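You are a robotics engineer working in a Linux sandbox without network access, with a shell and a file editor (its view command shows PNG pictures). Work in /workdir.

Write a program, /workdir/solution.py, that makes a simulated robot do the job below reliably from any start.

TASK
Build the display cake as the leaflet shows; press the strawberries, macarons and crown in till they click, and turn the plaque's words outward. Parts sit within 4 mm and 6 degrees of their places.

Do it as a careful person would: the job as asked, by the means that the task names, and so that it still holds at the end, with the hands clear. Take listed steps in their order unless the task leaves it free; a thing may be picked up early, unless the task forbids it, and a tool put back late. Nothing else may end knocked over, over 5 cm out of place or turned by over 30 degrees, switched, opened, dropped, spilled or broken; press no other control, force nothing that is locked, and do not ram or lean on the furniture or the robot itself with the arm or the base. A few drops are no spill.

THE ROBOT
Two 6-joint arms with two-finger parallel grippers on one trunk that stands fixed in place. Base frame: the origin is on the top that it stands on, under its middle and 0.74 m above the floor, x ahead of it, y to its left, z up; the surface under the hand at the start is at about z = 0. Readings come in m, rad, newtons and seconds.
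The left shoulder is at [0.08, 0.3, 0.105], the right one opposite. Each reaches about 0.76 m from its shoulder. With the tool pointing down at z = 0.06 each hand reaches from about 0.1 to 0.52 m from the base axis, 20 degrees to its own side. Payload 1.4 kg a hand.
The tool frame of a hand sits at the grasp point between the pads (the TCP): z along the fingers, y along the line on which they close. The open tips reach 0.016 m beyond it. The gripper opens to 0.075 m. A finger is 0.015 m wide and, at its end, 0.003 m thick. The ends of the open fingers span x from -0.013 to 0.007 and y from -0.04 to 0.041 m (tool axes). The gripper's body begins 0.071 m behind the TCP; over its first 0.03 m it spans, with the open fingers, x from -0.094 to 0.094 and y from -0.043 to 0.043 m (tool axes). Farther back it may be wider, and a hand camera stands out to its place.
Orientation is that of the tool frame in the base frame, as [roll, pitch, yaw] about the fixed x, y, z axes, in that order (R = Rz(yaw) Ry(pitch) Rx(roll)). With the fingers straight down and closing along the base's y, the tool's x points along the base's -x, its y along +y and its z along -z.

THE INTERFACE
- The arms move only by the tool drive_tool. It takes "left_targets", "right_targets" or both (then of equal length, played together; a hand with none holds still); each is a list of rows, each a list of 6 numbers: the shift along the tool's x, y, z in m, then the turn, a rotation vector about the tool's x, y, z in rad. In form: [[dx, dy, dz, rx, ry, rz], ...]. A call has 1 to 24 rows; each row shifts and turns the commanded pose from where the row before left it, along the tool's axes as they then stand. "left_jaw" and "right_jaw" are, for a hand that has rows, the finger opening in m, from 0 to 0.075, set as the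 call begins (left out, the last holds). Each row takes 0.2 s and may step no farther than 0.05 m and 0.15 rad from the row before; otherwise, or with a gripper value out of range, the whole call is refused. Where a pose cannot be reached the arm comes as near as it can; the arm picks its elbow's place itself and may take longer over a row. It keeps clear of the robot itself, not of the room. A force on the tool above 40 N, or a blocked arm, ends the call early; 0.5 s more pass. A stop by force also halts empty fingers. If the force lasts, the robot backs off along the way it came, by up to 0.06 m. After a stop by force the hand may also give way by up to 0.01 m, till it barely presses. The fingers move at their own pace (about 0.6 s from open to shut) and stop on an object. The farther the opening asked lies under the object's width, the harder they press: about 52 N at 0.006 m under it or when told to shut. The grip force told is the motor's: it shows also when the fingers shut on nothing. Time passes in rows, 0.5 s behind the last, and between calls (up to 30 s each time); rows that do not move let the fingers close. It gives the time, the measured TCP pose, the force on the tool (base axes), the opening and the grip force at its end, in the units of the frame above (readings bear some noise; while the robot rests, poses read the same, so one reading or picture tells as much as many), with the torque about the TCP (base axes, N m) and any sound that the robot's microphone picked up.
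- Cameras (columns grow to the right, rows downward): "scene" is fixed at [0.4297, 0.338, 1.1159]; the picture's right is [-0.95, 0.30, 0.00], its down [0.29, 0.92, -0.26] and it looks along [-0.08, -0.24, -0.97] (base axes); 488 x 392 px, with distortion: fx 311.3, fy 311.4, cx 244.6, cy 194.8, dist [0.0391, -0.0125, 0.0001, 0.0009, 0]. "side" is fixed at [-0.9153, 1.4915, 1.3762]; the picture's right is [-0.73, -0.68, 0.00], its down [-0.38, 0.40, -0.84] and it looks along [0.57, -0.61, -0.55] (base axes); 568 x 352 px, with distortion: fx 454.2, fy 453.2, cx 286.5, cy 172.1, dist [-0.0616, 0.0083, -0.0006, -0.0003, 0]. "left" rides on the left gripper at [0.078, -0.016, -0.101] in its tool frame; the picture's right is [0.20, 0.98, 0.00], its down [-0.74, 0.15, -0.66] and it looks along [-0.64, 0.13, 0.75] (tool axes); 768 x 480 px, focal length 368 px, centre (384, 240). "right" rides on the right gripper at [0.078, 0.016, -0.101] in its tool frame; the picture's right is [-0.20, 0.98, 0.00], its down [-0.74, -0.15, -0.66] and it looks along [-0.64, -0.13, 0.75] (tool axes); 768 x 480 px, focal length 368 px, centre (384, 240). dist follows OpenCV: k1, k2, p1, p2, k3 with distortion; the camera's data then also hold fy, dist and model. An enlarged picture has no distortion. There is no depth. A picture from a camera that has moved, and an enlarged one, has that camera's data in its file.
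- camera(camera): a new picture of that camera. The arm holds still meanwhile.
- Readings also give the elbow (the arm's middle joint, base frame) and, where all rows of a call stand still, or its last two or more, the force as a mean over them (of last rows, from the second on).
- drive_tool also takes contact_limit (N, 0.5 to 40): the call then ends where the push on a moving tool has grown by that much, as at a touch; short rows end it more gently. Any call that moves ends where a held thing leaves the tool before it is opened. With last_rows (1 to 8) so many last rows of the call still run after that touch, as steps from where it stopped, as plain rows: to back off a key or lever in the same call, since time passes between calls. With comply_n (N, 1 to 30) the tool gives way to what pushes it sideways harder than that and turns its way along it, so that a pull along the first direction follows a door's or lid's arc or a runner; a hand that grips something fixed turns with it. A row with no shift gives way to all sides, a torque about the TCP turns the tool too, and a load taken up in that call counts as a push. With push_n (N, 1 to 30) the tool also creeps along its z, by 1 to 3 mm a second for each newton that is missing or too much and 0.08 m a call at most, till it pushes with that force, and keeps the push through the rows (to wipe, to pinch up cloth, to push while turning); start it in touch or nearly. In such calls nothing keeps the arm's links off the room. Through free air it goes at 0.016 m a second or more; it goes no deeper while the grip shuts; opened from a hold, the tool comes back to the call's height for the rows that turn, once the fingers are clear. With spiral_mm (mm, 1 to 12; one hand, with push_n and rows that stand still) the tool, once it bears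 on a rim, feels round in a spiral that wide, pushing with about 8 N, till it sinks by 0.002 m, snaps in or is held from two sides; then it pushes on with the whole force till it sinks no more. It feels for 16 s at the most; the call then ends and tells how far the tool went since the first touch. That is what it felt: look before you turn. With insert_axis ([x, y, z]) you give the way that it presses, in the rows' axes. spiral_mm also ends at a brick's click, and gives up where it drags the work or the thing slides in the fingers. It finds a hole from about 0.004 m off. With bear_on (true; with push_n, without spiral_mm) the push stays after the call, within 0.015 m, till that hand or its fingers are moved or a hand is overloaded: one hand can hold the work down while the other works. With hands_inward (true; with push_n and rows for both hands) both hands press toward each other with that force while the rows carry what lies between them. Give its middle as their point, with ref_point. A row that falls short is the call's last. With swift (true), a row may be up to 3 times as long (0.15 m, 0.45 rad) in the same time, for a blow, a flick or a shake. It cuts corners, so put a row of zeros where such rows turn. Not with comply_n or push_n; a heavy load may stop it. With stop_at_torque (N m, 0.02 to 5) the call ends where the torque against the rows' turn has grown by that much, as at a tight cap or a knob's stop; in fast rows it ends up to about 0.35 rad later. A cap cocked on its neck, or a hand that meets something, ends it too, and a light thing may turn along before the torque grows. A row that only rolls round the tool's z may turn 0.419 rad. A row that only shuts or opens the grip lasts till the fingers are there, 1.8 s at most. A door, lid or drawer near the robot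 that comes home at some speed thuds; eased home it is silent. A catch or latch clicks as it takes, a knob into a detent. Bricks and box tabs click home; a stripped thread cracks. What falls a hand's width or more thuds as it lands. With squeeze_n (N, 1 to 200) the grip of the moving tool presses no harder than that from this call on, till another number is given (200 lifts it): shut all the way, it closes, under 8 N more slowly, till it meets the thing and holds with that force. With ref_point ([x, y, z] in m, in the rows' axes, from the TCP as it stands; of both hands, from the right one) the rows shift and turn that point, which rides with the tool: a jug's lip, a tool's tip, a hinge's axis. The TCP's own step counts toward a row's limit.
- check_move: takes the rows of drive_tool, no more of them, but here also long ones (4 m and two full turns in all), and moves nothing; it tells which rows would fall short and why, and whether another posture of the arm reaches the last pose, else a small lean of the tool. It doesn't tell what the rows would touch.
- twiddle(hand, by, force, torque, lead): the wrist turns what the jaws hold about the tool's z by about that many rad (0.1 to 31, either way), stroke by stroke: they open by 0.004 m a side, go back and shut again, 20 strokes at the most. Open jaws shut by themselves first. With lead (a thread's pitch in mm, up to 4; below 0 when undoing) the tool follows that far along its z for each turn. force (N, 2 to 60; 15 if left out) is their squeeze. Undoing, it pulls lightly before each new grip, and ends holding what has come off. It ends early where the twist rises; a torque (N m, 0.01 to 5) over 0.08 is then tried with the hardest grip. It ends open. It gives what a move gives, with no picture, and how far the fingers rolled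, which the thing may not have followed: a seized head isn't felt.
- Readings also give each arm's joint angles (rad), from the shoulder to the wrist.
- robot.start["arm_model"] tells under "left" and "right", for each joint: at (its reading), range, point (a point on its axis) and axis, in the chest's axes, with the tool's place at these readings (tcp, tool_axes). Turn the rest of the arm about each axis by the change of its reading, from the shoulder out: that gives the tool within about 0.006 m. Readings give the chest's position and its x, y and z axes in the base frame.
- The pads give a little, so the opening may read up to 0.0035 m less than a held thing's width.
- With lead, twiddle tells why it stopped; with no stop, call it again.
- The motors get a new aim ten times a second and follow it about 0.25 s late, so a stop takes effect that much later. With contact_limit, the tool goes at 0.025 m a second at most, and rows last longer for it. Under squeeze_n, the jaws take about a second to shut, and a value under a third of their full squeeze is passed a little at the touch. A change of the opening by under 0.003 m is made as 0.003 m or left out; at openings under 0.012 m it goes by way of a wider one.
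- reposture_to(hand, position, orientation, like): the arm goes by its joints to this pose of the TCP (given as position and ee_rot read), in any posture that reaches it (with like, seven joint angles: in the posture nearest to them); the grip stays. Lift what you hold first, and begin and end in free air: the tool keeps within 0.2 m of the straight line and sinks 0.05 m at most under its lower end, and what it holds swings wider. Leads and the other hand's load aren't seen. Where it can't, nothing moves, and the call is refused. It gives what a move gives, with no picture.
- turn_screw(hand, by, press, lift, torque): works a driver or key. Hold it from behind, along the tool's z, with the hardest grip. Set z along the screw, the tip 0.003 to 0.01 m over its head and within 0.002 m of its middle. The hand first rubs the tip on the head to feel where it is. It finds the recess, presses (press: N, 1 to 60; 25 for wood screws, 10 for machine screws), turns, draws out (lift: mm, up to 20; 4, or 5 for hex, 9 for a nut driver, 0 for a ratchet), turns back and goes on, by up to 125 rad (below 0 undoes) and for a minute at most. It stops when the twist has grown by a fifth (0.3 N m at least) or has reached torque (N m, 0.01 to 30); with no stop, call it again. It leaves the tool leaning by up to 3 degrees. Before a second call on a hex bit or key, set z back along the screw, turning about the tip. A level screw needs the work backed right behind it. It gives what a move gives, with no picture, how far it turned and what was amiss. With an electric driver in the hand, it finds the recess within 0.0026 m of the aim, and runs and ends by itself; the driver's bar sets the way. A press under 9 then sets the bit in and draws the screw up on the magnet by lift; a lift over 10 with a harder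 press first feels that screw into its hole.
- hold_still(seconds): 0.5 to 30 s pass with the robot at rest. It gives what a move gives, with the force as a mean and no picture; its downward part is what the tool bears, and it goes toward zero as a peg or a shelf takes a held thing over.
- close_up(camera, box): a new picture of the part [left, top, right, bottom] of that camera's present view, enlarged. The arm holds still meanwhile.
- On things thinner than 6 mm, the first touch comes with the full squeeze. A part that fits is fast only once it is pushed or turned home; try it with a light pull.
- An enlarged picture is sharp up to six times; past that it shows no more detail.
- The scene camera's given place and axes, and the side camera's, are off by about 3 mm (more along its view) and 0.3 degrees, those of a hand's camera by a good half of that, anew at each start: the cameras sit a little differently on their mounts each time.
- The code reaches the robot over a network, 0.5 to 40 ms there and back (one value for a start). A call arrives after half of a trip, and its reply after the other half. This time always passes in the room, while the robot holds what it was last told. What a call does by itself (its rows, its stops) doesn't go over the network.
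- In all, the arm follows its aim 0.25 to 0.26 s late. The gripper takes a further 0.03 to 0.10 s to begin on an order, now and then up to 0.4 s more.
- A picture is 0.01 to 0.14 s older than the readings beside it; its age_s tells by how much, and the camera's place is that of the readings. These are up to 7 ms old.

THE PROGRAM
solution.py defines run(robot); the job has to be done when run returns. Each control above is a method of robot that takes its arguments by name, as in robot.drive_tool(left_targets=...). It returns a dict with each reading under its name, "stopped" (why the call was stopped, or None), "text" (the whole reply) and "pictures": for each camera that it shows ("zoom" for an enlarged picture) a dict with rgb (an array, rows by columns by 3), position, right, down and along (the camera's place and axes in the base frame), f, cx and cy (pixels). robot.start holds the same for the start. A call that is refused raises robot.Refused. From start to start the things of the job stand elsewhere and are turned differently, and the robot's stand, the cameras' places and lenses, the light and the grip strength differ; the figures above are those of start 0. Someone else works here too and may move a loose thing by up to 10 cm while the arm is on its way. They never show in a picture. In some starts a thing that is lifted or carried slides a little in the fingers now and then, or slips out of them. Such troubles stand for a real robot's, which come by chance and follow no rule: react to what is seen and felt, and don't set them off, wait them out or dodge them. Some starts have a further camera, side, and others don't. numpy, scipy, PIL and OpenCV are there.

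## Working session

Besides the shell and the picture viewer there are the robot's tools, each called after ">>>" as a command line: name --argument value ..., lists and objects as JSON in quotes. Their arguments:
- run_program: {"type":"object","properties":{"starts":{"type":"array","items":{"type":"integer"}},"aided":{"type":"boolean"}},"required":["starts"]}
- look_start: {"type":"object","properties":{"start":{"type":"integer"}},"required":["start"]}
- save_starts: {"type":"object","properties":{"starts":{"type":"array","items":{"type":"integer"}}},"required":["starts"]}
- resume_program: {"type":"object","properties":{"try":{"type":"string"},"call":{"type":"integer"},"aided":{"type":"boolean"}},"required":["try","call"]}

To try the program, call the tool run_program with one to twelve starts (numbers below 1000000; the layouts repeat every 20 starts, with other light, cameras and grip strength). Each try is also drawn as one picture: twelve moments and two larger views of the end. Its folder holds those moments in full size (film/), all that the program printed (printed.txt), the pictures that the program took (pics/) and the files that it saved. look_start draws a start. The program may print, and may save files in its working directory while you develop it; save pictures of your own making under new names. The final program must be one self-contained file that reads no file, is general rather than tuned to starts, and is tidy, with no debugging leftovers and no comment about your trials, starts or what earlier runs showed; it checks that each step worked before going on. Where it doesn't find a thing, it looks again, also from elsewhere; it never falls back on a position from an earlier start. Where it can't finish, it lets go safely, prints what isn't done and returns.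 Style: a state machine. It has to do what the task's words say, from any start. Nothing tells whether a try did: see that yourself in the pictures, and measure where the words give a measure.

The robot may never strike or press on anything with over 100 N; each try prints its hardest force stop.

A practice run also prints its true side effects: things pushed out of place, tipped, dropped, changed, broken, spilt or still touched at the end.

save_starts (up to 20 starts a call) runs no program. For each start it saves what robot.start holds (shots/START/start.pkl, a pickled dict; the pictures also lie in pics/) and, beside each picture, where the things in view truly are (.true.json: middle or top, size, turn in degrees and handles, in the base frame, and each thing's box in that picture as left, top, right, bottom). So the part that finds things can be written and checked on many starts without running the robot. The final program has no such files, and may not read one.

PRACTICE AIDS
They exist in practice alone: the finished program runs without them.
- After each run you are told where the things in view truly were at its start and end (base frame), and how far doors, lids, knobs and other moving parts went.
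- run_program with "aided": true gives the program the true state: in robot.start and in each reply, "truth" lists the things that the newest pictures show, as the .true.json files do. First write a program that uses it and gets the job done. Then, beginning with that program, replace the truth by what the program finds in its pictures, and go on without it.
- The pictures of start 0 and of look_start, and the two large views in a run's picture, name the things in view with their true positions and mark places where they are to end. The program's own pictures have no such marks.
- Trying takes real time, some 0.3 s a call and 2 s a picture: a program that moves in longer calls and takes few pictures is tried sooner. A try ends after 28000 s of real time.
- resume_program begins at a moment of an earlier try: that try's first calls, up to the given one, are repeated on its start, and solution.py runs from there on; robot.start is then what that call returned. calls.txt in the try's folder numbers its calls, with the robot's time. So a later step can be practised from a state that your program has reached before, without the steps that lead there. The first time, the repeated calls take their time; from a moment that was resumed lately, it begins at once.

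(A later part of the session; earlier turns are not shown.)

```bash
cd /workdir && cat src/f_planning.py
```

```text
# ---------------------------------------------------------------- planning

JOINT_COST = np.array([0.45, 0.45, 0.4, 0.28, 0.2, 0.14])
LINKS = sum(len(spheres) for spheres in LINK_SPHERES)
# The controller keeps the hands, as it reads them, about a margin away from these cores of the arms' bases.
KEEP_OUT = [solid for y in (300, -300) for solid in (slab(np.eye(4), (46, 74), (y - 86, y + 86), (0, 53)),
                                                     post(np.eye(4), (60, y), 41, 84, 119))]
KEEP_OUT_MARGIN = 0.017


def sphere_gaps(centres, radii, other_centres, other_radii):
    """For sets of spheres (..., n, 3): the least gap of each set to one other set."""
    points = centres.reshape(-1, 3)
    r = np.broadcast_to(radii, centres.shape[:-1]).ravel()
    reach = (other_radii.max() + 0.04 + r)[:, None]
    near = np.nonzero(np.all((points > other_centres.min(0) - reach) & (points < other_centres.max(0) + reach), 1))[0]
    gaps = np.full(len(points), 0.04)
    for batch in np.array_split(near, len(near) // 20000 + 1):
        if len(batch):
            gaps[batch] = (cdist(points[batch], other_centres) - other_radii).min(1) - r[batch]
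    return gaps.reshape(centres.shape[:-1]).min(-1)


def aside(hand, yaw=1.4):
    """A posture in which an arm leaves the table to the other one."""
    return np.array([yaw * SIDE[hand], -0.3, 1.6, 0.9, 0, 0])


def padded(centres, radii, extra):
    """An arm's spheres, with those of its links enlarged."""
    return centres, radii + extra * (np.arange(len(radii)) >= len(radii) - LINKS)


class Space:
    """The free space of one arm, with a given opening and load, among solids.

    The other arm counts as it stands if it is given, else as standing aside.
    """

    def __init__(self, arm, solids, opening, load=None, other=None):
        self.arm, self.solids, self.opening, self.load = arm, solids, opening, load
        hand = OTHER[arm.hand]
        spheres = other.spheres(other.q, other.width, other.load()) if other else arm_spheres(hand, aside(hand), FULL_OPENING)
        self.other = padded(*spheres, 0.015)

    def gaps(self, q, enough=0.03):
        """The clearance at joint vectors; negative too where they are out of reach. The links keep 1 cm more."""
        q = np.asarray(q)
        gaps, valid = np.full(q.shape[:-1], -1.0), self.arm.room(q) > 0
        if valid.any():
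            centres, radii = padded(*self.arm.spheres(q[valid], self.opening, self.load), 0.01)
            shoulder = np.broadcast_to(arm_base(self.arm.hand), (len(centres), 1, 3))
            trunk = np.concatenate([centres[:, -LINKS:3 - LINKS], shoulder], 1)
            own = np.linalg.norm(centres[:, :-LINKS, None] - trunk[:, None], axis=-1) - radii[:-LINKS, None] - 0.052
            hand = hand_spheres(self.arm.hand, self.opening)
            as_read = apply(forward(self.arm.hand, q[valid] - self.arm.errors[:6]), hand[:, :3])
            gap = np.min([clearance(centres, radii, self.solids, enough), own.min((1, 2)),
                          clearance(as_read, hand[:, 3] + KEEP_OUT_MARGIN, KEEP_OUT, enough)], 0)
            gaps[valid] = np.minimum(gap, sphere_gaps(centres, radii, *self.other))
        return gaps

    def route(self, start, goal, margin=0.018):
        """Corners of a joint path that keeps a margin, except near ends that don't; None where none is found."""
        ends = np.array([start, goal])
        end_gaps, end_points = np.minimum(self.gaps(ends, margin + 0.01), margin), self.arm.tool_at(ends)[:, :3, 3]
        end_room = np.minimum(self.arm.room(ends), 0.02)

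        def free(q):
            away = np.linalg.norm(self.arm.tool_at(q)[:, None, :3, 3] - end_points, axis=-1)
            needed = np.minimum((end_gaps - 0.002 + 0.2 * away).min(1), margin)
            return (self.gaps(q, margin + 0.01) >= needed) & (self.arm.room(q) >= end_room.min() - 0.005)

        def passable(a, b):
            return free(np.linspace(a, b, int(np.abs((b - a) * JOINT_COST).sum() / 0.018) + 3)[1:-1]).all()

        if passable(start, goal):
            return [goal]
        rng = np.random.default_rng(0)
        raised = np.concatenate([self.arm.joints(shifted(self.arm.tool_at(ends), UP * z)) for z in (0.03, 0.06, 0.1, 0.15)])
        for count in (150, 500):
            along = start + rng.choice([0, 0, 0.3, 0.5, 0.7, 1, 1], (count, 1)) * (goal - start)
            scatter = rng.normal(size=(count, 6)) * rng.uniform(0.02, 0.16, (count, 1)) / JOINT_COST
            nodes = np.vstack([raised[np.isfinite(raised).all(1)], along + scatter - [0, 0.1, 0.1, 0, 0, 0]])
            nodes = np.vstack([ends, nodes[free(nodes)]])
            lengths, checked = cdist(nodes * JOINT_COST, nodes * JOINT_COST) ** 1.15 + 0.05, set()
            lengths[0, 1] = lengths[1, 0] = 0
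            for _ in range(count):
                before = dijkstra(lengths, indices=1, return_predecessors=True)[1]
                if before[0] < 0:
                    break
                chain = [0]
                while chain[-1] != 1:
                    chain.append(before[chain[-1]])
                for i, j in zip(chain, chain[1:]):
                    if (i, j) not in checked and not passable(nodes[i], nodes[j]):
                        lengths[i, j] = lengths[j, i] = 0
                        break
                    checked.add((i, j))
                else:
                    return list(nodes[chain[1:]])
        return None


def viewpoints(arm, point, distances, count=3000):
    """Joint vectors, within reach, from which the hand's camera sees a point just above the fingertips."""
    rng = np.random.default_rng(1)
    R = rot(2, rng.uniform(0, 2 * np.pi, count)) @ rot(1, rng.uniform(2.1, 3.1, count)) @ rot(2, rng.uniform(0, 2 * np.pi, count))
    cameras = frame(R @ rot(0, -0.3), point - R[:, :, 2] * rng.uniform(*distances, (count, 1)))
    q = arm.joints(cameras @ inverse(arm.mount))
    return q[arm.room(q) > 0.15]


FINGERTIP, HOVER, STANDOFF = 0.0155, 0.045, 0.05
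JAW_SLACK, TIGHT_SLACK, WIDE_SLACK = 0.013, 0.007, 0.02
SKEWS = (-0.7, -0.35, 0.35, 0.7)
HANDOVER_COST, REGRIP_COST = 3.5, 18.0
# How awkward it is to place a part at each hold angle, in degrees. At -40 the camera looks along its axis.
AWKWARDNESS = ((-180, 40), (-105, 12), (-70, 8), (-40, 8), (-15, 4), (0, 1), (12, 0), (30, 0), (50, 1), (70, 3.5), (95, 9), (180, 40))


def hold_angle(hold):
    """The angle from the fingers to a held part's foot; positive where the foot points to the camera's side."""
    return np.arctan2(-hold[..., 0, 2], -hold[..., 2, 2])


def flipped(kind, pose):
    return pose @ frame(rot(0, np.pi), [0, 0, kind.low + kind.high])


def alike(kind, pose, count=36):
    """The poses, over turns about its axis, that leave a part the same."""
    count = {TIER: 4, PLAQUE: 1}.get(kind, count)
    return pose @ frame(rot(2, 2 * np.pi * np.arange(count) / count))


def nearest_tool(kind, pose, hold, tool):
    """Of the tool poses that give a hold on a part at a pose, the one that is turned least from a given one."""
    tools = alike(kind, pose, 720) @ inverse(hold)
    return tools[np.argmax(np.einsum("nij,ij->n", tools[:, :3, :3], tool[:3, :3]))]


class Holds:
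    """Ways to hold a part: its poses in the tool's frame, the widths of the grip, their firmness, their ease for placing."""

    def __init__(self, kind, poses, widths, firmness):
        self.kind, self.poses, self.widths, self.firmness = kind, np.array(poses), np.array(widths), np.array(firmness)
        angles = np.degrees(hold_angle(self.poses))
        self.ease = -np.interp(np.abs(angles) + 12 if kind is TIER else angles, *zip(*AWKWARDNESS))

    def tools(self, pose):
        """Tool poses (hold, turn) for a part at a pose."""
        return alike(self.kind, pose)[None] @ inverse(self.poses)[:, None]


@functools.cache
def all_holds(kind):
    """The holds in which nothing but the pads meets the part."""
    found, solids = [], part_solids(kind, np.eye(4))
    depths = ((0.004, -2.5), (0.0065, -1.0), (0.011, 0.0)) if kind in (PILLAR, CANDLE, PLAQUE) else ((0.0065, -1.0), (0.011, 0.0))
    for (z, width, spin), (depth, firmness) in itertools.product(kind.grips, depths):
        spheres = hand_spheres("left", width + 0.002)
        for angle in np.radians(np.arange(-180, 180, 10)):
            R = rot(1, angle + np.pi) @ rot(2, spin)
            pose = frame(R, [0.0015 - 0.4 * depth, 0, FINGERTIP - depth] - R[:, 2] * z)
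            if clearance(apply(inverse(pose), spheres[:, :3]), spheres[:, 3], solids) > -0.0003:
                found.append((pose, width, firmness - 4 * (width > 0.05)))
    return Holds(kind, *zip(*found))


def held(arm):
    """The hold that an arm has now; for a reversible part, either way up."""
    kind = arm.part.kind
    poses = [arm.hold] + [flipped(kind, arm.hold)] * kind.reversible
    return Holds(kind, poses, [arm.width + 0.002] * len(poses), [0.0] * len(poses))


def gap_merit(gaps):
    return -np.interp(gaps, [-0.004, 0, 0.002, 0.004, 0.007, 0.012], [40, 12, 6, 2.5, 0.8, 0])


def room_merit(room):
    return -np.interp(room, [0, 0.1, 0.3], [4, 1, 0])


def rate_descents(arm, holds, tools, solids, wanted=True, least=0.0015, slack=JAW_SLACK):
    """The merit of coming straight down to each tool pose with the jaws a little open; -inf where it can't be done."""
    merits = np.full(tools.shape[:2], -np.inf)
    q = arm.joints(np.stack([shifted(tools, UP * z) for z in (0, 0.008, 0.02, HOVER)]))
    room, reach = arm.room(q).min(0), np.linalg.norm((tools[..., :3, 3] - arm_base(arm.hand))[..., :2], axis=-1)
    posture = room_merit(room) - 1.5 * (1 + tools[..., 2, 2]) - 10 * np.maximum(reach - 0.45, 0) - arm.wariness(q[0])
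    for width in np.unique(holds.widths):
        chosen = (room > 0.04) & ((holds.widths == width) & wanted)[:, None]
        space, gaps = Space(arm, solids, width + slack), np.where(chosen, 0.012, -1.0)
        for step, spare in zip(q, (0, 0.0005, 0.001, 0.003)):
            chosen = gaps > least
            gaps[chosen] = np.minimum(gaps[chosen], space.gaps(step[chosen], 0.015) - spare)
        chosen = gaps > least
        merits[chosen] = (gap_merit(gaps) + posture)[chosen]
    return merits


class Plan:
    """A tool pose for an arm, with the hold that it gives on a part and the merit of going there."""

    def __init__(self, merit=-np.inf, arm=None, tool=None, hold=None, width=None, slack=JAW_SLACK, **details):
        self.merit, self.arm, self.tool, self.hold, self.width, self.slack = merit, arm, tool, hold, width, slack
        self.__dict__.update(details)

    def __bool__(self):
        return bool(np.isfinite(self.merit))


def best_of(plans):
    return max(plans, key=lambda plan: plan.merit, default=Plan())


def descent(arm, pose, solids, least=0.0015):
    """The best way for an arm to lower what it holds to a pose."""
    holds = held(arm)
    tools = holds.tools(pose)
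    merits = rate_descents(arm, holds, tools, solids, least=least)
    merits -= np.nan_to_num(np.linalg.norm((arm.joints(tools) - arm.q) * JOINT_COST, axis=-1)) - holds.ease[:, None]
    i, k = np.unravel_index(merits.argmax(), merits.shape)
    return Plan(merits[i, k], arm, tools[i, k], holds.poses[i], holds.widths[i])


def meetings(giver, kind, poses, width, merits):
    """Plans for the other hand to pinch a part that lies at one of the poses; their tools are in the giver's frame.

    merits tell what each of the kind's holds is worth to that hand.
    """
    holds, plans = all_holds(kind), []
    for i, pose in itertools.product(np.argsort(-merits)[:30], poses):
        if merits[i] > best_of(plans).merit - 3:
            tools = alike(kind, pose, 24) @ inverse(holds.poses[i])
            gaps = np.full(len(tools), 0.04)
            for back, retreat in ((0, None), (0, 0.0), (0.012, None), (0.03, None), (0, 0.015), (0, 0.035)):
                giving = hand_spheres(giver, width + (-0.002 if retreat is None else JAW_SLACK))
                taking = hand_spheres(OTHER[giver], holds.widths[i] + (JAW_SLACK if retreat is None else 0))
                gaps = np.minimum(gaps, sphere_gaps(apply(tools @ frame(p=-back * UP), taking[:, :3]), taking[:, 3],
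                                                    giving[:, :3] - (retreat or 0) * UP, giving[:, 3]))
                tools, gaps = tools[gaps > 0.002], gaps[gaps > 0.002]
            plans += [Plan(merits[i] + gap_merit(gap - 0.0015), None, tool, holds.poses[i], holds.widths[i]) for tool, gap in zip(tools, gaps)]
    return plans


class Prospects:
    """What each hold of a kind is worth to each arm on the way to a seat.

    A part goes there directly, by way of the other hand, or after being set down and gripped anew.
    Handovers count as hoped for until best() needs to know.
    """

    def __init__(self, kind, direct):
        self.kind, self.direct, self.hoped, self.known = kind, direct, {}, set()
        for hand, merits in direct.items():
            passed = -REGRIP_COST if kind is TIER else direct[OTHER[hand]].max() - HANDOVER_COST
            self.hoped[hand] = np.maximum(merits, max(passed, -REGRIP_COST))

    def best(self, hand, merits):
        """The hold whose prospect and given merit add up to the most, and that sum."""
        holds, hoped, direct = all_holds(self.kind), self.hoped[hand], self.direct[hand]
        while True:
            i = np.argmax(hoped + merits)
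            if (hand, i) in self.known or hoped[i] <= max(direct[i], -REGRIP_COST) or not np.isfinite(merits[i]):
                return i, hoped[i] + merits[i]
            poses = [holds.poses[i]] + [flipped(self.kind, holds.poses[i])] * self.kind.reversible
            meeting = best_of(meetings(hand, self.kind, poses, holds.widths[i], self.direct[OTHER[hand]] + holds.firmness))
            hoped[i] = max(direct[i], meeting.merit - HANDOVER_COST, -REGRIP_COST)
            self.known.add((hand, i))


class Planner:
    """Chooses how to pick, hand over, place, press and set down."""

    def __init__(self, body, world):
        self.body, self.world = body, world

    def placing_merits(self, arm, kind, seats):
        """For each hold of a kind, the merit of the best way to place it in one of the seats."""
        holds, solids = all_holds(kind), self.world.solids()
        rated = [rate_descents(arm, holds, holds.tools(self.world.cake @ seat.local), solids, holds.ease > -12) for seat in seats]
        return holds.ease + np.max(rated, (0, 2))

    def prospects(self, kind, seats):
        return Prospects(kind, {hand: self.placing_merits(arm, kind, seats) for hand, arm in self.body.arms.items()})

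    def pick(self, part, arm, prospects, tight=False, turn_cost=0.0):
        """The best way for an arm to pick a part up.

        Where it is tight, the jaws may open less and brush what is near, or come askew and turn the part as they shut.
        """
        kind, plans, holds = part.kind, [], all_holds(part.kind)
        ways = [(0.0, JAW_SLACK, 0.0)]
        if tight:
            ways += [(0.0, TIGHT_SLACK, 2.0)] + [(skew, WIDE_SLACK, 6 * abs(skew)) for skew in SKEWS if not kind.period]
        for (skew, slack, cost), pose in itertools.product(ways, [part.pose] + [flipped(kind, part.pose)] * kind.reversible):
            solids = self.world.solids([part] * (not skew) + ["cloth"] * tight)
            tools = holds.tools(frame(rot(2, skew), part.middle - rot(2, skew) @ part.middle) @ pose)
            merits = rate_descents(arm, holds, tools, solids, least=-0.003 if tight else 0.0015, slack=slack) + holds.firmness[:, None]
            merits -= turn_cost * np.sqrt(np.maximum(3 - np.einsum("...ij,ij", tools[..., :3, :3], arm.tool[:3, :3]), 0))
            i, merit = prospects.best(arm.hand, merits.max(1))
            plans.append(Plan(merit - cost - 3 * part.failures, arm, tools[i, merits[i].argmax()], holds.poses[i], holds.widths[i],
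                              slack, part=part, tight=tight))
        return best_of(plans)

    def place(self, arm, seats, least=0.0015):
        """The best way to one of the seats, counting how hard each order of filling them makes the later ones."""
        solids = self.world.solids()

        @functools.cache
        def onward(filled):
            taken = [solid for seat in filled for solid in part_solids(seat.kind, self.world.cake @ seat.local)]
            options = []
            for seat in seats:
                if seat not in filled:
                    plan = descent(arm, self.world.cake @ seat.local, solids + taken, least)
                    plan.seat = seat
                    options.append(((max(plan.merit, -25) if filled else plan.merit) + 0.9 * onward(filled | {seat})[0], plan))
            return max(options, key=lambda option: option[0], default=(0.0, None))

        return onward(frozenset())[1]

    def free_spots(self, arm, radius):
        """Level spots on an arm's side of the table, far from other things and from each other."""
        world = self.world
        grid = np.stack(np.meshgrid(np.arange(-0.2, 0.1, 0.02), SIDE[arm.hand] * np.arange(0.17, 0.47, 0.02), 0.0), -1)
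        spots = apply(world.station, grid.reshape(-1, 3))
        levels = world.levels(spots[:, None] + ring(radius + 0.01, 8))
        reach = np.linalg.norm((spots - arm_base(arm.hand))[:, :2], axis=1)
        spots = (spots + levels[:, :1] * UP)[(np.ptp(levels, axis=1) < 0.001) & (reach > 0.16) & (reach < 0.42)]
        things = [solid for solid in world.solids() if solid.high[2] > 0.015]
        gaps, chosen = clearance(spots[:, None] + 0.015 * UP, np.array([radius]), things, 0.06), []
        for spot, gap in zip(spots[np.argsort(-gaps)], np.sort(-gaps)):
            if gap < 0 and all(np.linalg.norm(spot - other) > 0.05 for other in chosen):
                chosen.append(spot)
        return chosen[:4]

    def set_down(self, arm, prospects):
        """A way to lay what an arm holds where it can be gripped better, or at least safely; pose is where it will rest."""
        kind, plans = arm.part.kind, []
        rests = [tilt for tilt in kind.rests if tilt > 1 or kind not in (PILLAR, CANDLE, PLAQUE)]
        as_held = [abs(hold_angle(arm.hold))]
        for tilts, lift in ((rests, 0.0), (rests, 0.008), (as_held, 0.002), (as_held, 0.012)):
            for spot in self.free_spots(arm, kind.shape.radius):
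                for pose in resting_poses(kind, spot, spot[2], tilts)[::2]:
                    plan = descent(arm, shifted(pose, UP * lift), self.world.solids())
                    if plan:
                        again = best_of(self.pick(Part(kind, pose), other, prospects) for other in self.body.arms.values())
                        plan.merit, plan.pose = plan.merit + 2 * max(again.merit, -30), pose
                        plans.append(plan)
                if len(plans) > 4:
                    break
            if plans:
                break
        return best_of(plans)

    def meetings(self, giver, seats):
        """The meetings for what an arm holds, best first; the taker's camera should see the part as it comes."""
        taker, kind = self.body.other(giver), giver.part.kind
        merits = self.placing_merits(taker, kind, seats) + all_holds(kind).firmness
        plans = sorted(meetings(giver.hand, kind, held(giver).poses, giver.width + 0.002, merits), key=lambda plan: -plan.merit)[:40]
        points = apply(giver.hold, kind.shape.points[::len(kind.shape.points) // 40 + 1])
        for plan in plans:
            eye = (plan.tool @ frame(p=-STANDOFF * UP) @ taker.mount)[:3, 3]
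            plan.merit -= 5 * screened(eye, points, hand_bodies(np.eye(4), giver.width)).mean()
        return sorted(plans, key=lambda plan: -plan.merit)

    def handover(self, giver, seats):
        """A way to pass a part to the other hand; stand is the giver's joint vector for it."""
        taker, solids, plans = self.body.other(giver), self.world.solids(), []
        rng = np.random.default_rng(2)
        places = rng.uniform((0.2, -0.12, 0.15), (0.42, 0.12, 0.32), (12000, 3))
        tools = frame(Rotation.from_quat(rng.normal(size=(len(places), 4))).as_matrix(), places)
        stands = giver.joints(np.stack([tools, tools @ frame(p=-STANDOFF * UP)]))
        room = giver.room(stands).min(0)
        tools, stands, room = tools[room > 0.15], stands[:, room > 0.15], room[room > 0.15]
        for meeting in self.meetings(giver, seats)[:10]:
            q = taker.joints(np.stack([tools @ meeting.tool, tools @ meeting.tool @ frame(p=-STANDOFF * UP)]))
            least = np.minimum(room, taker.room(q).min(0))
            merits = np.where(least > 0.15, 2 * room_merit(least / 1.5) - 8 * (tools[:, 2, 3] - 0.15), -np.inf)
            merits -= np.linalg.norm((stands[0] - giver.q) * JOINT_COST, axis=1) + taker.wariness(q[0])
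            for i in np.argsort(-merits)[:25]:
                if not np.isfinite(merits[i]):
                    break
                giving, taking = (padded(*arm.spheres(at[0, i], FULL_OPENING), 0.015) for arm, at in ((giver, stands), (taker, q)))
                apart = min(sphere_gaps(a[0][-LINKS:], a[1][-LINKS:], *b) for a, b in ((giving, taking), (taking, giving)))
                free = min(Space(arm, solids, FULL_OPENING).gaps(at).min() for arm, at in ((giver, stands[:, i]), (taker, q[:, i])))
                if apart > 0.012 and free > 0.025:
                    plans.append(Plan(meeting.merit + merits[i], taker, tools[i] @ meeting.tool, meeting.hold, meeting.width,
                                      stand=stands[0, i]))
                    break
        return best_of(plans)

    def press(self, arm, seat):
        """A way to press a seated part down with the shut fingertips; point is where they touch it, in the tool's frame."""
        top = apply(self.world.cake @ seat.local, [0, 0, seat.kind.high if seat.kind is not CROWN else 0.012])
        yaw, tilt, roll = (a.ravel() for a in np.meshgrid(np.arange(24) * np.pi / 12, np.arange(0, 1.2, 0.1), np.arange(12) * np.pi / 6))
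        R = rot(2, yaw) @ rot(1, np.pi - tilt) @ rot(2, roll)
        points = np.c_[0.001 - 0.0045 * np.clip(R[:, 2, 0] / 0.15, -1, 1), -0.002 * np.clip(R[:, 2, 1] / 0.15, -1, 1),
                       np.full(len(R), FINGERTIP)]
        tools = frame(R, top - np.einsum("nij,nj->ni", R, points))
        q = arm.joints(np.stack([tools, shifted(tools, UP * 0.025)]))
        lean = 28 * leaning(arm.hand, np.nan_to_num(q[0]), points.mean(0))
        room = np.minimum(arm.room(q).min(0), arm.room(q[0] + lean) + 0.05)
        gaps = np.full(len(R), -1.0)
        gaps[room > -0.2] = Space(arm, self.world.solids([seat.part]), 0.0).gaps(q[:, room > -0.2]).min(0)
        merits = gap_merit(gaps / 1.5) + room_merit(room) + 20 * np.minimum(room, 0) - 2 * tilt - 10 * np.abs(lean[:, 3:]).max(1)
        merits = np.where(gaps > 0.003, merits - np.linalg.norm((q[0] - arm.q) * JOINT_COST, axis=1) - arm.wariness(q[0]), -np.inf)
        i = merits.argmax()
        return Plan(merits[i], arm, tools[i], point=points[i])
```

```bash
cd /workdir && cat src/g_looking.py
```

```text
# ---------------------------------------------------------------- looking

AREAS = {"left": ((-250, 140), (110, 530)), "right": ((-200, 290), (-530, -110)), "middle": ((-200, 125), (-150, 150))}
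HOME_AREA = {STRAWBERRY: "left", MACARON: "left", CROWN: "left", PLAQUE: "left", PILLAR: "right", TIER: "right", CANDLE: "right"}
SLIM, PINCH = (PILLAR, CANDLE, PLAQUE), np.array([-0.002, 0, 0.006])
PARKING = np.array(list(itertools.product(np.arange(-0.4, 2.1, 0.4), (-0.9, -0.3, 0.2, 0.7), (0.7, 1.2, 1.7, 1.9), (0.2, 1.0), [0], [0])))


def gripped(kind, pose):
    """The hold that the shutting jaws give a part at a pose in the tool's frame: midway, and square if it is slim."""
    middle = apply(pose, kind.shape.centre)
    if kind in SLIM:
        R = swing(pose[:3, 2], pose[:3, 2] * [1, 0, 1])
        pose = frame(R, middle - R @ middle) @ pose
    points = apply(pose, kind.shape.points[kind.shape.points[:, 2] > (TIER_TOP + 15) / 1000 * (kind is TIER)])
    return shifted(pose, [0, -(points[:, 1].min() + points[:, 1].max()) / 2, 0])


def held_sighting(view, kind, hold, bodies, down):
    """Find a part between the pads, in a view whose pose is in the tool's frame: as it was held, slid down, or turned."""
    def pitched(angles):
        return [frame(R, PINCH - R @ PINCH) @ hold for R in rot(1, angles)]

    def fitted(poses, shift, pitch, expected=None):
        return recognise(view, kind, poses, [], bodies, (shift, 0.0012, shift, 0.04, pitch, 0.04), False, expected)

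    pitch = 0.017 if kind in SLIM or kind is TIER else 0.04
    kept = fitted(pitched(np.array([0, -3, 3]) * pitch), 0.003, pitch, hold)
    if kept.share > 0.85 and kept.quality > 0.4:
        return kept
    slid = fitted([shifted(hold, way * unit(down * [1, 0, 1])) for way in (0.006, 0.011, 0.016, 0.021)], 0.003, pitch)
    swung = fitted(pitched(0.16 * np.r_[-5:-1, 2:6]), 0.004, 0.12)
    return max(((kept, 0.0), (slid, 0.15), (swung, 0.3)), key=lambda entry: entry[0].rank - entry[1])[0]


def stripes_up(view, pose):
    """A candle's pose, turned end for end if need be so that its plain end is the foot."""
    side = 0.004 * unit(apply(inverse(pose), view.eye) * [1, 1, 0])
    ends = side + np.linspace((0.005, 0.04), (0.017, 0.052), 60, axis=1)[..., None] * UP
    red = np.log(sample(view.rgb, view.project(apply(pose, ends)))[..., 0] + 10)
    foot, top = np.ptp(red - ndimage.median_filter(red, (1, 25)), axis=1)
    return pose @ frame(rot(0, np.pi), 0.057 * UP) if foot > top and pose[2, 2] < 0.9 else pose


def words_outward(view, pose):
    """Whether the plaque's words are on its -x face, going by the face that a view shows."""
    side = np.sign(apply(inverse(pose), view.eye)[0])
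    y, z = np.meshgrid(np.linspace(-0.02, 0.02, 50), np.linspace(0.013, 0.034, 30))
    brightness = sample(view.rgb, view.project(apply(pose, np.stack([0 * y + 0.003 * side, y, z], -1)))).mean(-1)
    written = np.mean(brightness > np.percentile(brightness, 30) + 0.25 * view.white.mean()) > 0.06
    return written == (side < 0)


class Eyes:
    """Finds the cake and the parts with the cameras, and keeps the world up to date."""

    def __init__(self, body, world):
        self.body, self.world = body, world
        pictures = body.robot.start["pictures"]
        self.poses = {name: camera_pose(pictures[name]) for name in ("scene", "side") if name in pictures}
        self.whites = {name: guess_white(pictures[name]["rgb"]) for name in self.poses}
        self.unseen = np.zeros((0, 3))

    def fixed_view(self, camera, points=None, picture=None):
        """A view of a fixed camera, with the robot's own parts marked as covered."""
        picture = picture or self.body.picture(camera, self.poses[camera], points)
        given = camera_pose(self.body.robot.start["pictures"][camera])
        view = View(picture, self.poses[camera] @ inverse(given) @ camera_pose(picture), self.whites[camera])
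        for arm in self.body.arms.values():
            centres, radii = arm.spheres(arm.q, arm.width, arm.load())
            view.cover(centres, radii + (0.008 if arm.calibrated else 0.016))
            view.cover(arm_base(arm.hand) - np.outer([-0.03, 0.02, 0.07], UP), [0.055] * 3)
        view.cover(np.linspace((0, 0, 0.02), (-0.19, 0, 0.6), 15), np.r_[0.06, 0.05, [0.035] * 13])
        return view

    def area_points(self, area):
        return apply(self.world.station, block(*AREAS[area], (0, 60)) / 1000)

    def find_layout(self, view):
        """Find the station and the cake, coarsely, in a whole view."""
        poses = level_poses(np.arange(0.21, 0.53, 0.008), np.arange(-0.24, 0.241, 0.008), np.arange(-0.34, 0.35, 0.02))
        self.world.station = best_level_pose(poses, station_score(view, frame(p=poses[:, :3, 3].mean(0)), 0.006))
        self.find_cake_coarsely(view)

    def find_cake_coarsely(self, view):
        steps, station = np.arange(-0.15, 0.151, 0.006), self.world.station
        poses = station @ level_poses(steps, steps, np.arange(-0.5, 0.51, 0.05))
        self.world.move_cake(best_level_pose(poses, cake_score(view, station)))

    def fix_station(self, views):
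        for step in (0.0025, 0.001, 0.0004):
            station, steps = self.world.station, np.arange(-8, 9) * step
            scores = [station_score(view, station, max(step, 0.001)) for view in views]
            self.world.station = best_level_pose(station @ level_poses(steps, steps, steps / 0.35),
                                                 lambda poses: sum(score(poses) for score in scores))

    def move_to_any(self, arm, goals, solids=None):
        """Move an arm to the first of some joint vectors to which there is a way. Returns whether there was one."""
        space = Space(arm, solids or self.world.solids(), arm.width, arm.load(), self.body.other(arm))
        for goal in goals:
            route = space.route(arm.q, goal, 0.03)
            if route:
                self.body.travel(arm, route)
                return True
        return False

    def park(self, arms, points, solids=None):
        """Move arms to where they hide the fewest of some points from the scene camera; a loaded one stays low."""
        eye = self.poses["scene"][:3, 3]
        rays, solids = unit(points - eye), solids or self.world.solids()
        for arm in arms:
            q = PARKING * [SIDE[arm.hand], 1, 1, 1, 1, 1]
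            free = Space(arm, solids, FULL_OPENING, arm.load(), self.body.other(arm)).gaps(q, 0.06) > 0.035
            if arm.part:
                places = arm.tool_at(q)[:, :3, 3]
                free &= (places[:, 2] < 0.25) & (self.world.levels(places[:, None] + ring(0.05, 4)) < 0.02).all(1)
            q = np.vstack([arm.q, q[free]])
            centres, radii = arm.spheres(q, arm.width, arm.load())
            along = (centres - eye) @ rays.T
            hidden = np.any(np.sum((centres - eye) ** 2, -1)[..., None] - along ** 2 < (radii[:, None] + 0.015) ** 2, 1)
            cost = hidden.mean(1) + 0.03 * np.linalg.norm((q - arm.q) * JOINT_COST, axis=1)
            self.move_to_any(arm, [q[i] for i in np.argsort(cost)[:4] if cost[i] < cost[0] - 0.005], solids)

    def table_points(self, areas=tuple(AREAS)):
        grids = [np.meshgrid(np.linspace(*AREAS[area][0], 9), np.linspace(*AREAS[area][1], 9), 20.0) for area in areas]
        return apply(self.world.station, np.vstack([np.stack(grid, -1).reshape(-1, 3) for grid in grids]) / 1000)

    def fix_cake(self, camera="scene", anchor=False):
        """Fit the cake in an enlarged view. With anchor the camera's height is corrected too. Returns the view."""
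        world = self.world
        view = self.fixed_view(camera, apply(world.cake, block((-170, 120), (-130, 130), (0, 110)) / 1000))
        others = [(part.kind.shape, part.pose) for part in world.parts if part.seat is not None]
        starts = [world.cake, best_shift(view, CAKE, world.cake, others, 40, np.arange(-0.12, 0.13, 0.04))]
        spread = (0.05, 0.05, 0.01 if anchor else 0.0005, 0.003, 0.003, 0.2)
        for _ in range(2):
            fit = max((fit_pose([view], CAKE, start, others, (8, 5, 3, 2.5), world.cake, spread) for start in starts),
                      key=lambda fit: fit.share)
            white = icing_white(view, fit.pose) if anchor and fit.share > 0.3 else None
            if white is not None:
                view.white = self.whites[camera] = white
            starts = [fit.pose]
        if fit.share < 0.3 or fit.count < 60:
            raise Trouble("the cake doesn't show")
        world.move_cake(fit.pose)
        if anchor:
            correction = world.cake @ inverse(fit.pose)
            self.poses[camera], view.pose = correction @ self.poses[camera], correction @ view.pose
        return view

    def cake_stayed(self):
        """Whether the scene camera shows the cake where it was."""
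        before = self.world.cake
        self.fix_cake()
        off = difference(self.world.cake, before)
        return np.linalg.norm(off[:3]) < 0.003 and abs(off[5]) < 0.02

    def first_survey(self):
        world, arms = self.world, self.body.arms.values()
        self.find_layout(self.fixed_view("scene", picture=self.body.robot.start["pictures"]["scene"]))
        unknown_parts = [slab(world.station, (-260, 300), (-530, 530), (0, 92))]
        self.park(arms, self.table_points(), world.solids() + unknown_parts)
        self.find_layout(self.fixed_view("scene"))
        views = {"middle": self.fix_cake(anchor=True)}
        views.update({area: self.fixed_view("scene", self.area_points(area)) for area in ("left", "right")})
        self.fix_station(views.values())
        world.parts = []
        world.find_in_racks(views.values())
        self.search(views)

    def survey(self, camera="scene", behind=False):
        """With the arms out of the way, look again at the cake and at the loose parts. Returns the view of the cake.

        With behind, the arms move off what they hid in the last survey.
        """
        world = self.world
        self.park(self.body.arms.values(), np.vstack([self.table_points()] + [self.unseen] * 8 * behind))
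        views = {area: self.fixed_view(camera, self.area_points(area)) for area in ("left", "right")}
        if camera == "scene":
            try:
                views["middle"] = self.fix_cake()
            except Trouble:
                self.find_cake_coarsely(self.fixed_view(camera))
                views["middle"] = self.fix_cake()
        else:
            views["middle"] = self.fixed_view(camera, self.area_points("middle"))
        for part in [part for part in world.parts if part.loose]:
            strength = 0.6 if part.kind in (CANDLE, PLAQUE) else 0.3
            if camera == "scene" and any(world.contradicts(view, part, strength) for view in views.values()):
                world.forget(part)
        self.search(views)
        return views["middle"]

    def sweep(self, kind):
        """Look over the table with the hands' cameras till a missing part of a kind is found."""
        missing = self.world.missing(kind)
        for area in sorted(AREAS, key=lambda name: name != HOME_AREA[kind]):
            (x0, x1), (y0, y1) = AREAS[area]
            for x, y in itertools.product(np.linspace(x0, x1, 5)[1::2], np.linspace(y0, y1, 5)[1::2]):
                arm = self.visit(apply(self.world.station, np.array([x, y, 20]) / 1000), UP, (0.26, 0.36))
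                if arm:
                    self.world.find_parts(self.body.hand_view(arm), kind)
                if self.world.missing(kind) < missing:
                    return

    def visit(self, point, toward, distances=(0.16, 0.28), without=None):
        """Bring a hand's camera to where it sees a point, from about a direction or its opposite. Returns that arm."""
        world = self.world
        for arm in sorted(self.body.arms.values(), key=lambda arm: -SIDE[arm.hand] * point[1]):
            q = viewpoints(arm, point, distances)
            q = q[Space(arm, world.solids(), FULL_OPENING).gaps(q, 0.05) > 0.03]
            eyes = (arm.tool_at(q) @ arm.mount)[:, :3, 3]
            facing = np.abs(unit(eyes - point) @ toward)
            for i in np.argsort(np.linalg.norm((q - arm.q) * JOINT_COST, axis=1) - 3 * np.minimum(facing, 0.8))[:12]:
                if facing[i] > 0.4 and not screened(eyes[i], point[None], world.bodies(without))[0]:
                    self.make_way(arm)
                    route = Space(arm, world.solids(), FULL_OPENING, None, self.body.other(arm)).route(arm.q, q[i])
                    if route is not None:
                        self.body.travel(arm, route, FULL_OPENING)
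                        return arm
        return None

    def make_way(self, arm):
        """Send the other arm aside unless it is there."""
        other = self.body.other(arm)
        goals = np.array([aside(other.hand, yaw) for yaw in (1.4, 1.8, 1.0)])
        goals = goals[Space(other, self.world.solids(), FULL_OPENING, other.load(), arm).gaps(goals) > 0.02]
        if not np.any(np.abs(goals - other.q).max(1) < 0.1):
            self.move_to_any(other, goals)

    def search(self, views):
        points = {area: self.table_points([area]) for area in views}
        self.unseen = np.vstack([points[area][~view.shows(view.project(points[area]))] for area, view in views.items()])
        for kind in (TIER, STRAWBERRY, MACARON, CANDLE, PLAQUE, CROWN, PILLAR):
            for area in sorted(views, key=lambda name: name != HOME_AREA[kind]):
                self.world.find_parts(views[area], kind)

    def calibrate(self, arm, count=6):
        """Learn an arm's errors by looking at the cake from unlike postures."""
        world = self.world
        arm.forget_errors()
        q = viewpoints(arm, apply(world.cake, [-0.02, 0, 0.06]), (0.2, 0.33))
        space = Space(arm, world.solids(), FULL_OPENING, None, self.body.other(arm))
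        q = q[space.gaps(q, 0.06) > 0.039]
        visited, whites, misses = [arm.q], [], []
        arm.white = guess_white(self.body.robot.start["pictures"][arm.hand]["rgb"])
        for attempt in range(2 * count):
            if len(arm.sightings) >= count and max(misses) < 3:
                break
            goal = q[np.argmax(cdist(q, visited).min(1))]
            visited.append(goal)
            route = space.route(arm.q, goal, 0.03)
            if route is None:
                continue
            self.body.travel(arm, route, FULL_OPENING)
            view = self.body.hand_view(arm)
            if not whites:
                view.white = guess_white(view.rgb)
            pose = best_shift(view, CAKE, world.cake, (), 60 if len(arm.sightings) < 3 else 20, np.arange(-0.1, 0.11, 0.05))
            for reaches in ((14, 10, 6, 4), (4, 2.5, 2.5)):
                fit = fit_pose([view], CAKE, pose, (), reaches, spread=(0.05,) * 3 + (0.2,) * 3)
                pose, white = fit.pose, icing_white(view, fit.pose) if fit.share > 0.3 else None
                view.white = view.white if white is None else white
            if fit.share > 0.45 and fit.count > 150:
                whites.append(view.white)
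                arm.white = np.median(whites, 0)
                arm.sight(view, fit, world.cake)
                misses = arm.calibrate()
                if len(misses) > 3 and misses.max() > 4:
                    del arm.sightings[misses.argmax()]
                    misses = arm.calibrate()
        if len(arm.sightings) < 4:
            raise Trouble(f"the {arm.hand} camera doesn't find the cake")
        self.park(self.body.arms.values(), self.table_points(["middle"]))
        arm.calibrated = self.cake_stayed()

    def seat_from_hand(self, arm, seat):
        """A seat's pose as this hand's camera sees it now; where that shows too little, as the scene camera does."""
        view, world = self.body.hand_view(arm), self.world
        shape, pose = CAKE, world.cake
        if seat.kind in (CROWN, CANDLE):
            shape, pose = TIER.shape, world.cake @ frame(p=[0, 0, TIER_FOOT / 1000])
        others = [body for body in world.bodies() if body[0] is not shape]
        others += [(arm.part.kind.shape, arm.tool @ arm.hold)] if arm.part else []
        fit = fit_pose([view], shape, pose, others, (9, 6, 4, 2.5), spread=(0.003,) * 3 + (0.005, 0.005, 0.01 if shape is CAKE else 0.03))
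        if fit.share > 0.45 and fit.count > 40:
            return fit.pose @ inverse(pose) @ world.cake @ seat.local
        if not self.cake_stayed():
            raise Trouble("the cake isn't where it was")
        return world.cake @ seat.local

    def part_from_hand(self, arm, part):
        """Look at a loose part from close by, and correct its pose. Returns whether it is there."""
        world, kind = self.world, part.kind
        view = self.body.hand_view(arm, around(part.middle, 1.25 * kind.shape.radius + 0.015))
        poses = [part.pose] + world.resting_near(view, kind, view.project(part.middle))
        sighting = recognise(view, kind, poses, world.ground(), world.bodies(part), resting(kind), True, part.pose)
        if sighting:
            about_face = kind is PLAQUE and sighting.pose[:3, 0] @ part.pose[:3, 0] < 0
            part.pose = world.grounded(view, kind, sighting.pose) @ frame(rot(2, np.pi * about_face))
            if kind is CANDLE:
                part.pose = stripes_up(view, part.pose)
        return bool(sighting)

    def part_in_seat(self, arm, seat):
        """Whether a hand's camera shows the part upright in its seat: from where it is, or else from elsewhere.

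        The plaque is looked in the face, where its tilt and its words show.
        """
        part = seat.part
        outward = unit(part.middle * [1, 1, 0] - self.world.cake[:3, 3] + 0.03 * UP)
        for toward in rot(2, np.array([0, 0.5, -0.5])) @ outward if part.kind is PLAQUE else (None, outward, UP):
            arm = arm if toward is None else self.visit(part.middle, toward, without=part) or arm
            view = arm and self.body.hand_view(arm, around(part.middle, part.kind.shape.radius + 0.015))
            if view and self.world.in_seat(view, seat) and (part.kind is not PLAQUE or words_outward(view, part.pose)):
                return True
        return False

    def part_in_hand(self, arm, holder):
        """Look with an arm's camera at what it or the other one holds. Returns the sighting, in this arm's tool frame."""
        kind, tool = holder.part.kind, arm.tool
        view = self.body.hand_view(arm, around(apply(holder.tool @ holder.hold, kind.shape.centre), kind.shape.radius + 0.01))
        view.pose = inverse(tool) @ view.pose
        bodies = [(shape, inverse(tool) @ pose) for shape, pose in self.world.bodies()]
        if holder is arm:
            return held_sighting(view, kind, arm.hold, bodies, -tool[2, :3])
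        giver = inverse(tool) @ holder.tool
        pose = giver @ holder.hold
        return recognise(view, kind, [pose], [], bodies + hand_bodies(giver, holder.width), (0.004,) * 3 + (0.06,) * 3, False, pose)

    def read_words(self, part):
        """Look at a face of the plaque. Returns whether its words are on its -x face, or None where it isn't there."""
        arm = self.visit(part.middle, part.pose[:3, 0], without=part)
        if arm is None:
            raise Trouble("no camera gets a view of the plaque's face")
        if not self.part_from_hand(arm, part):
            return None
        return words_outward(self.body.hand_view(arm, around(part.middle, 0.04)), part.pose)
```

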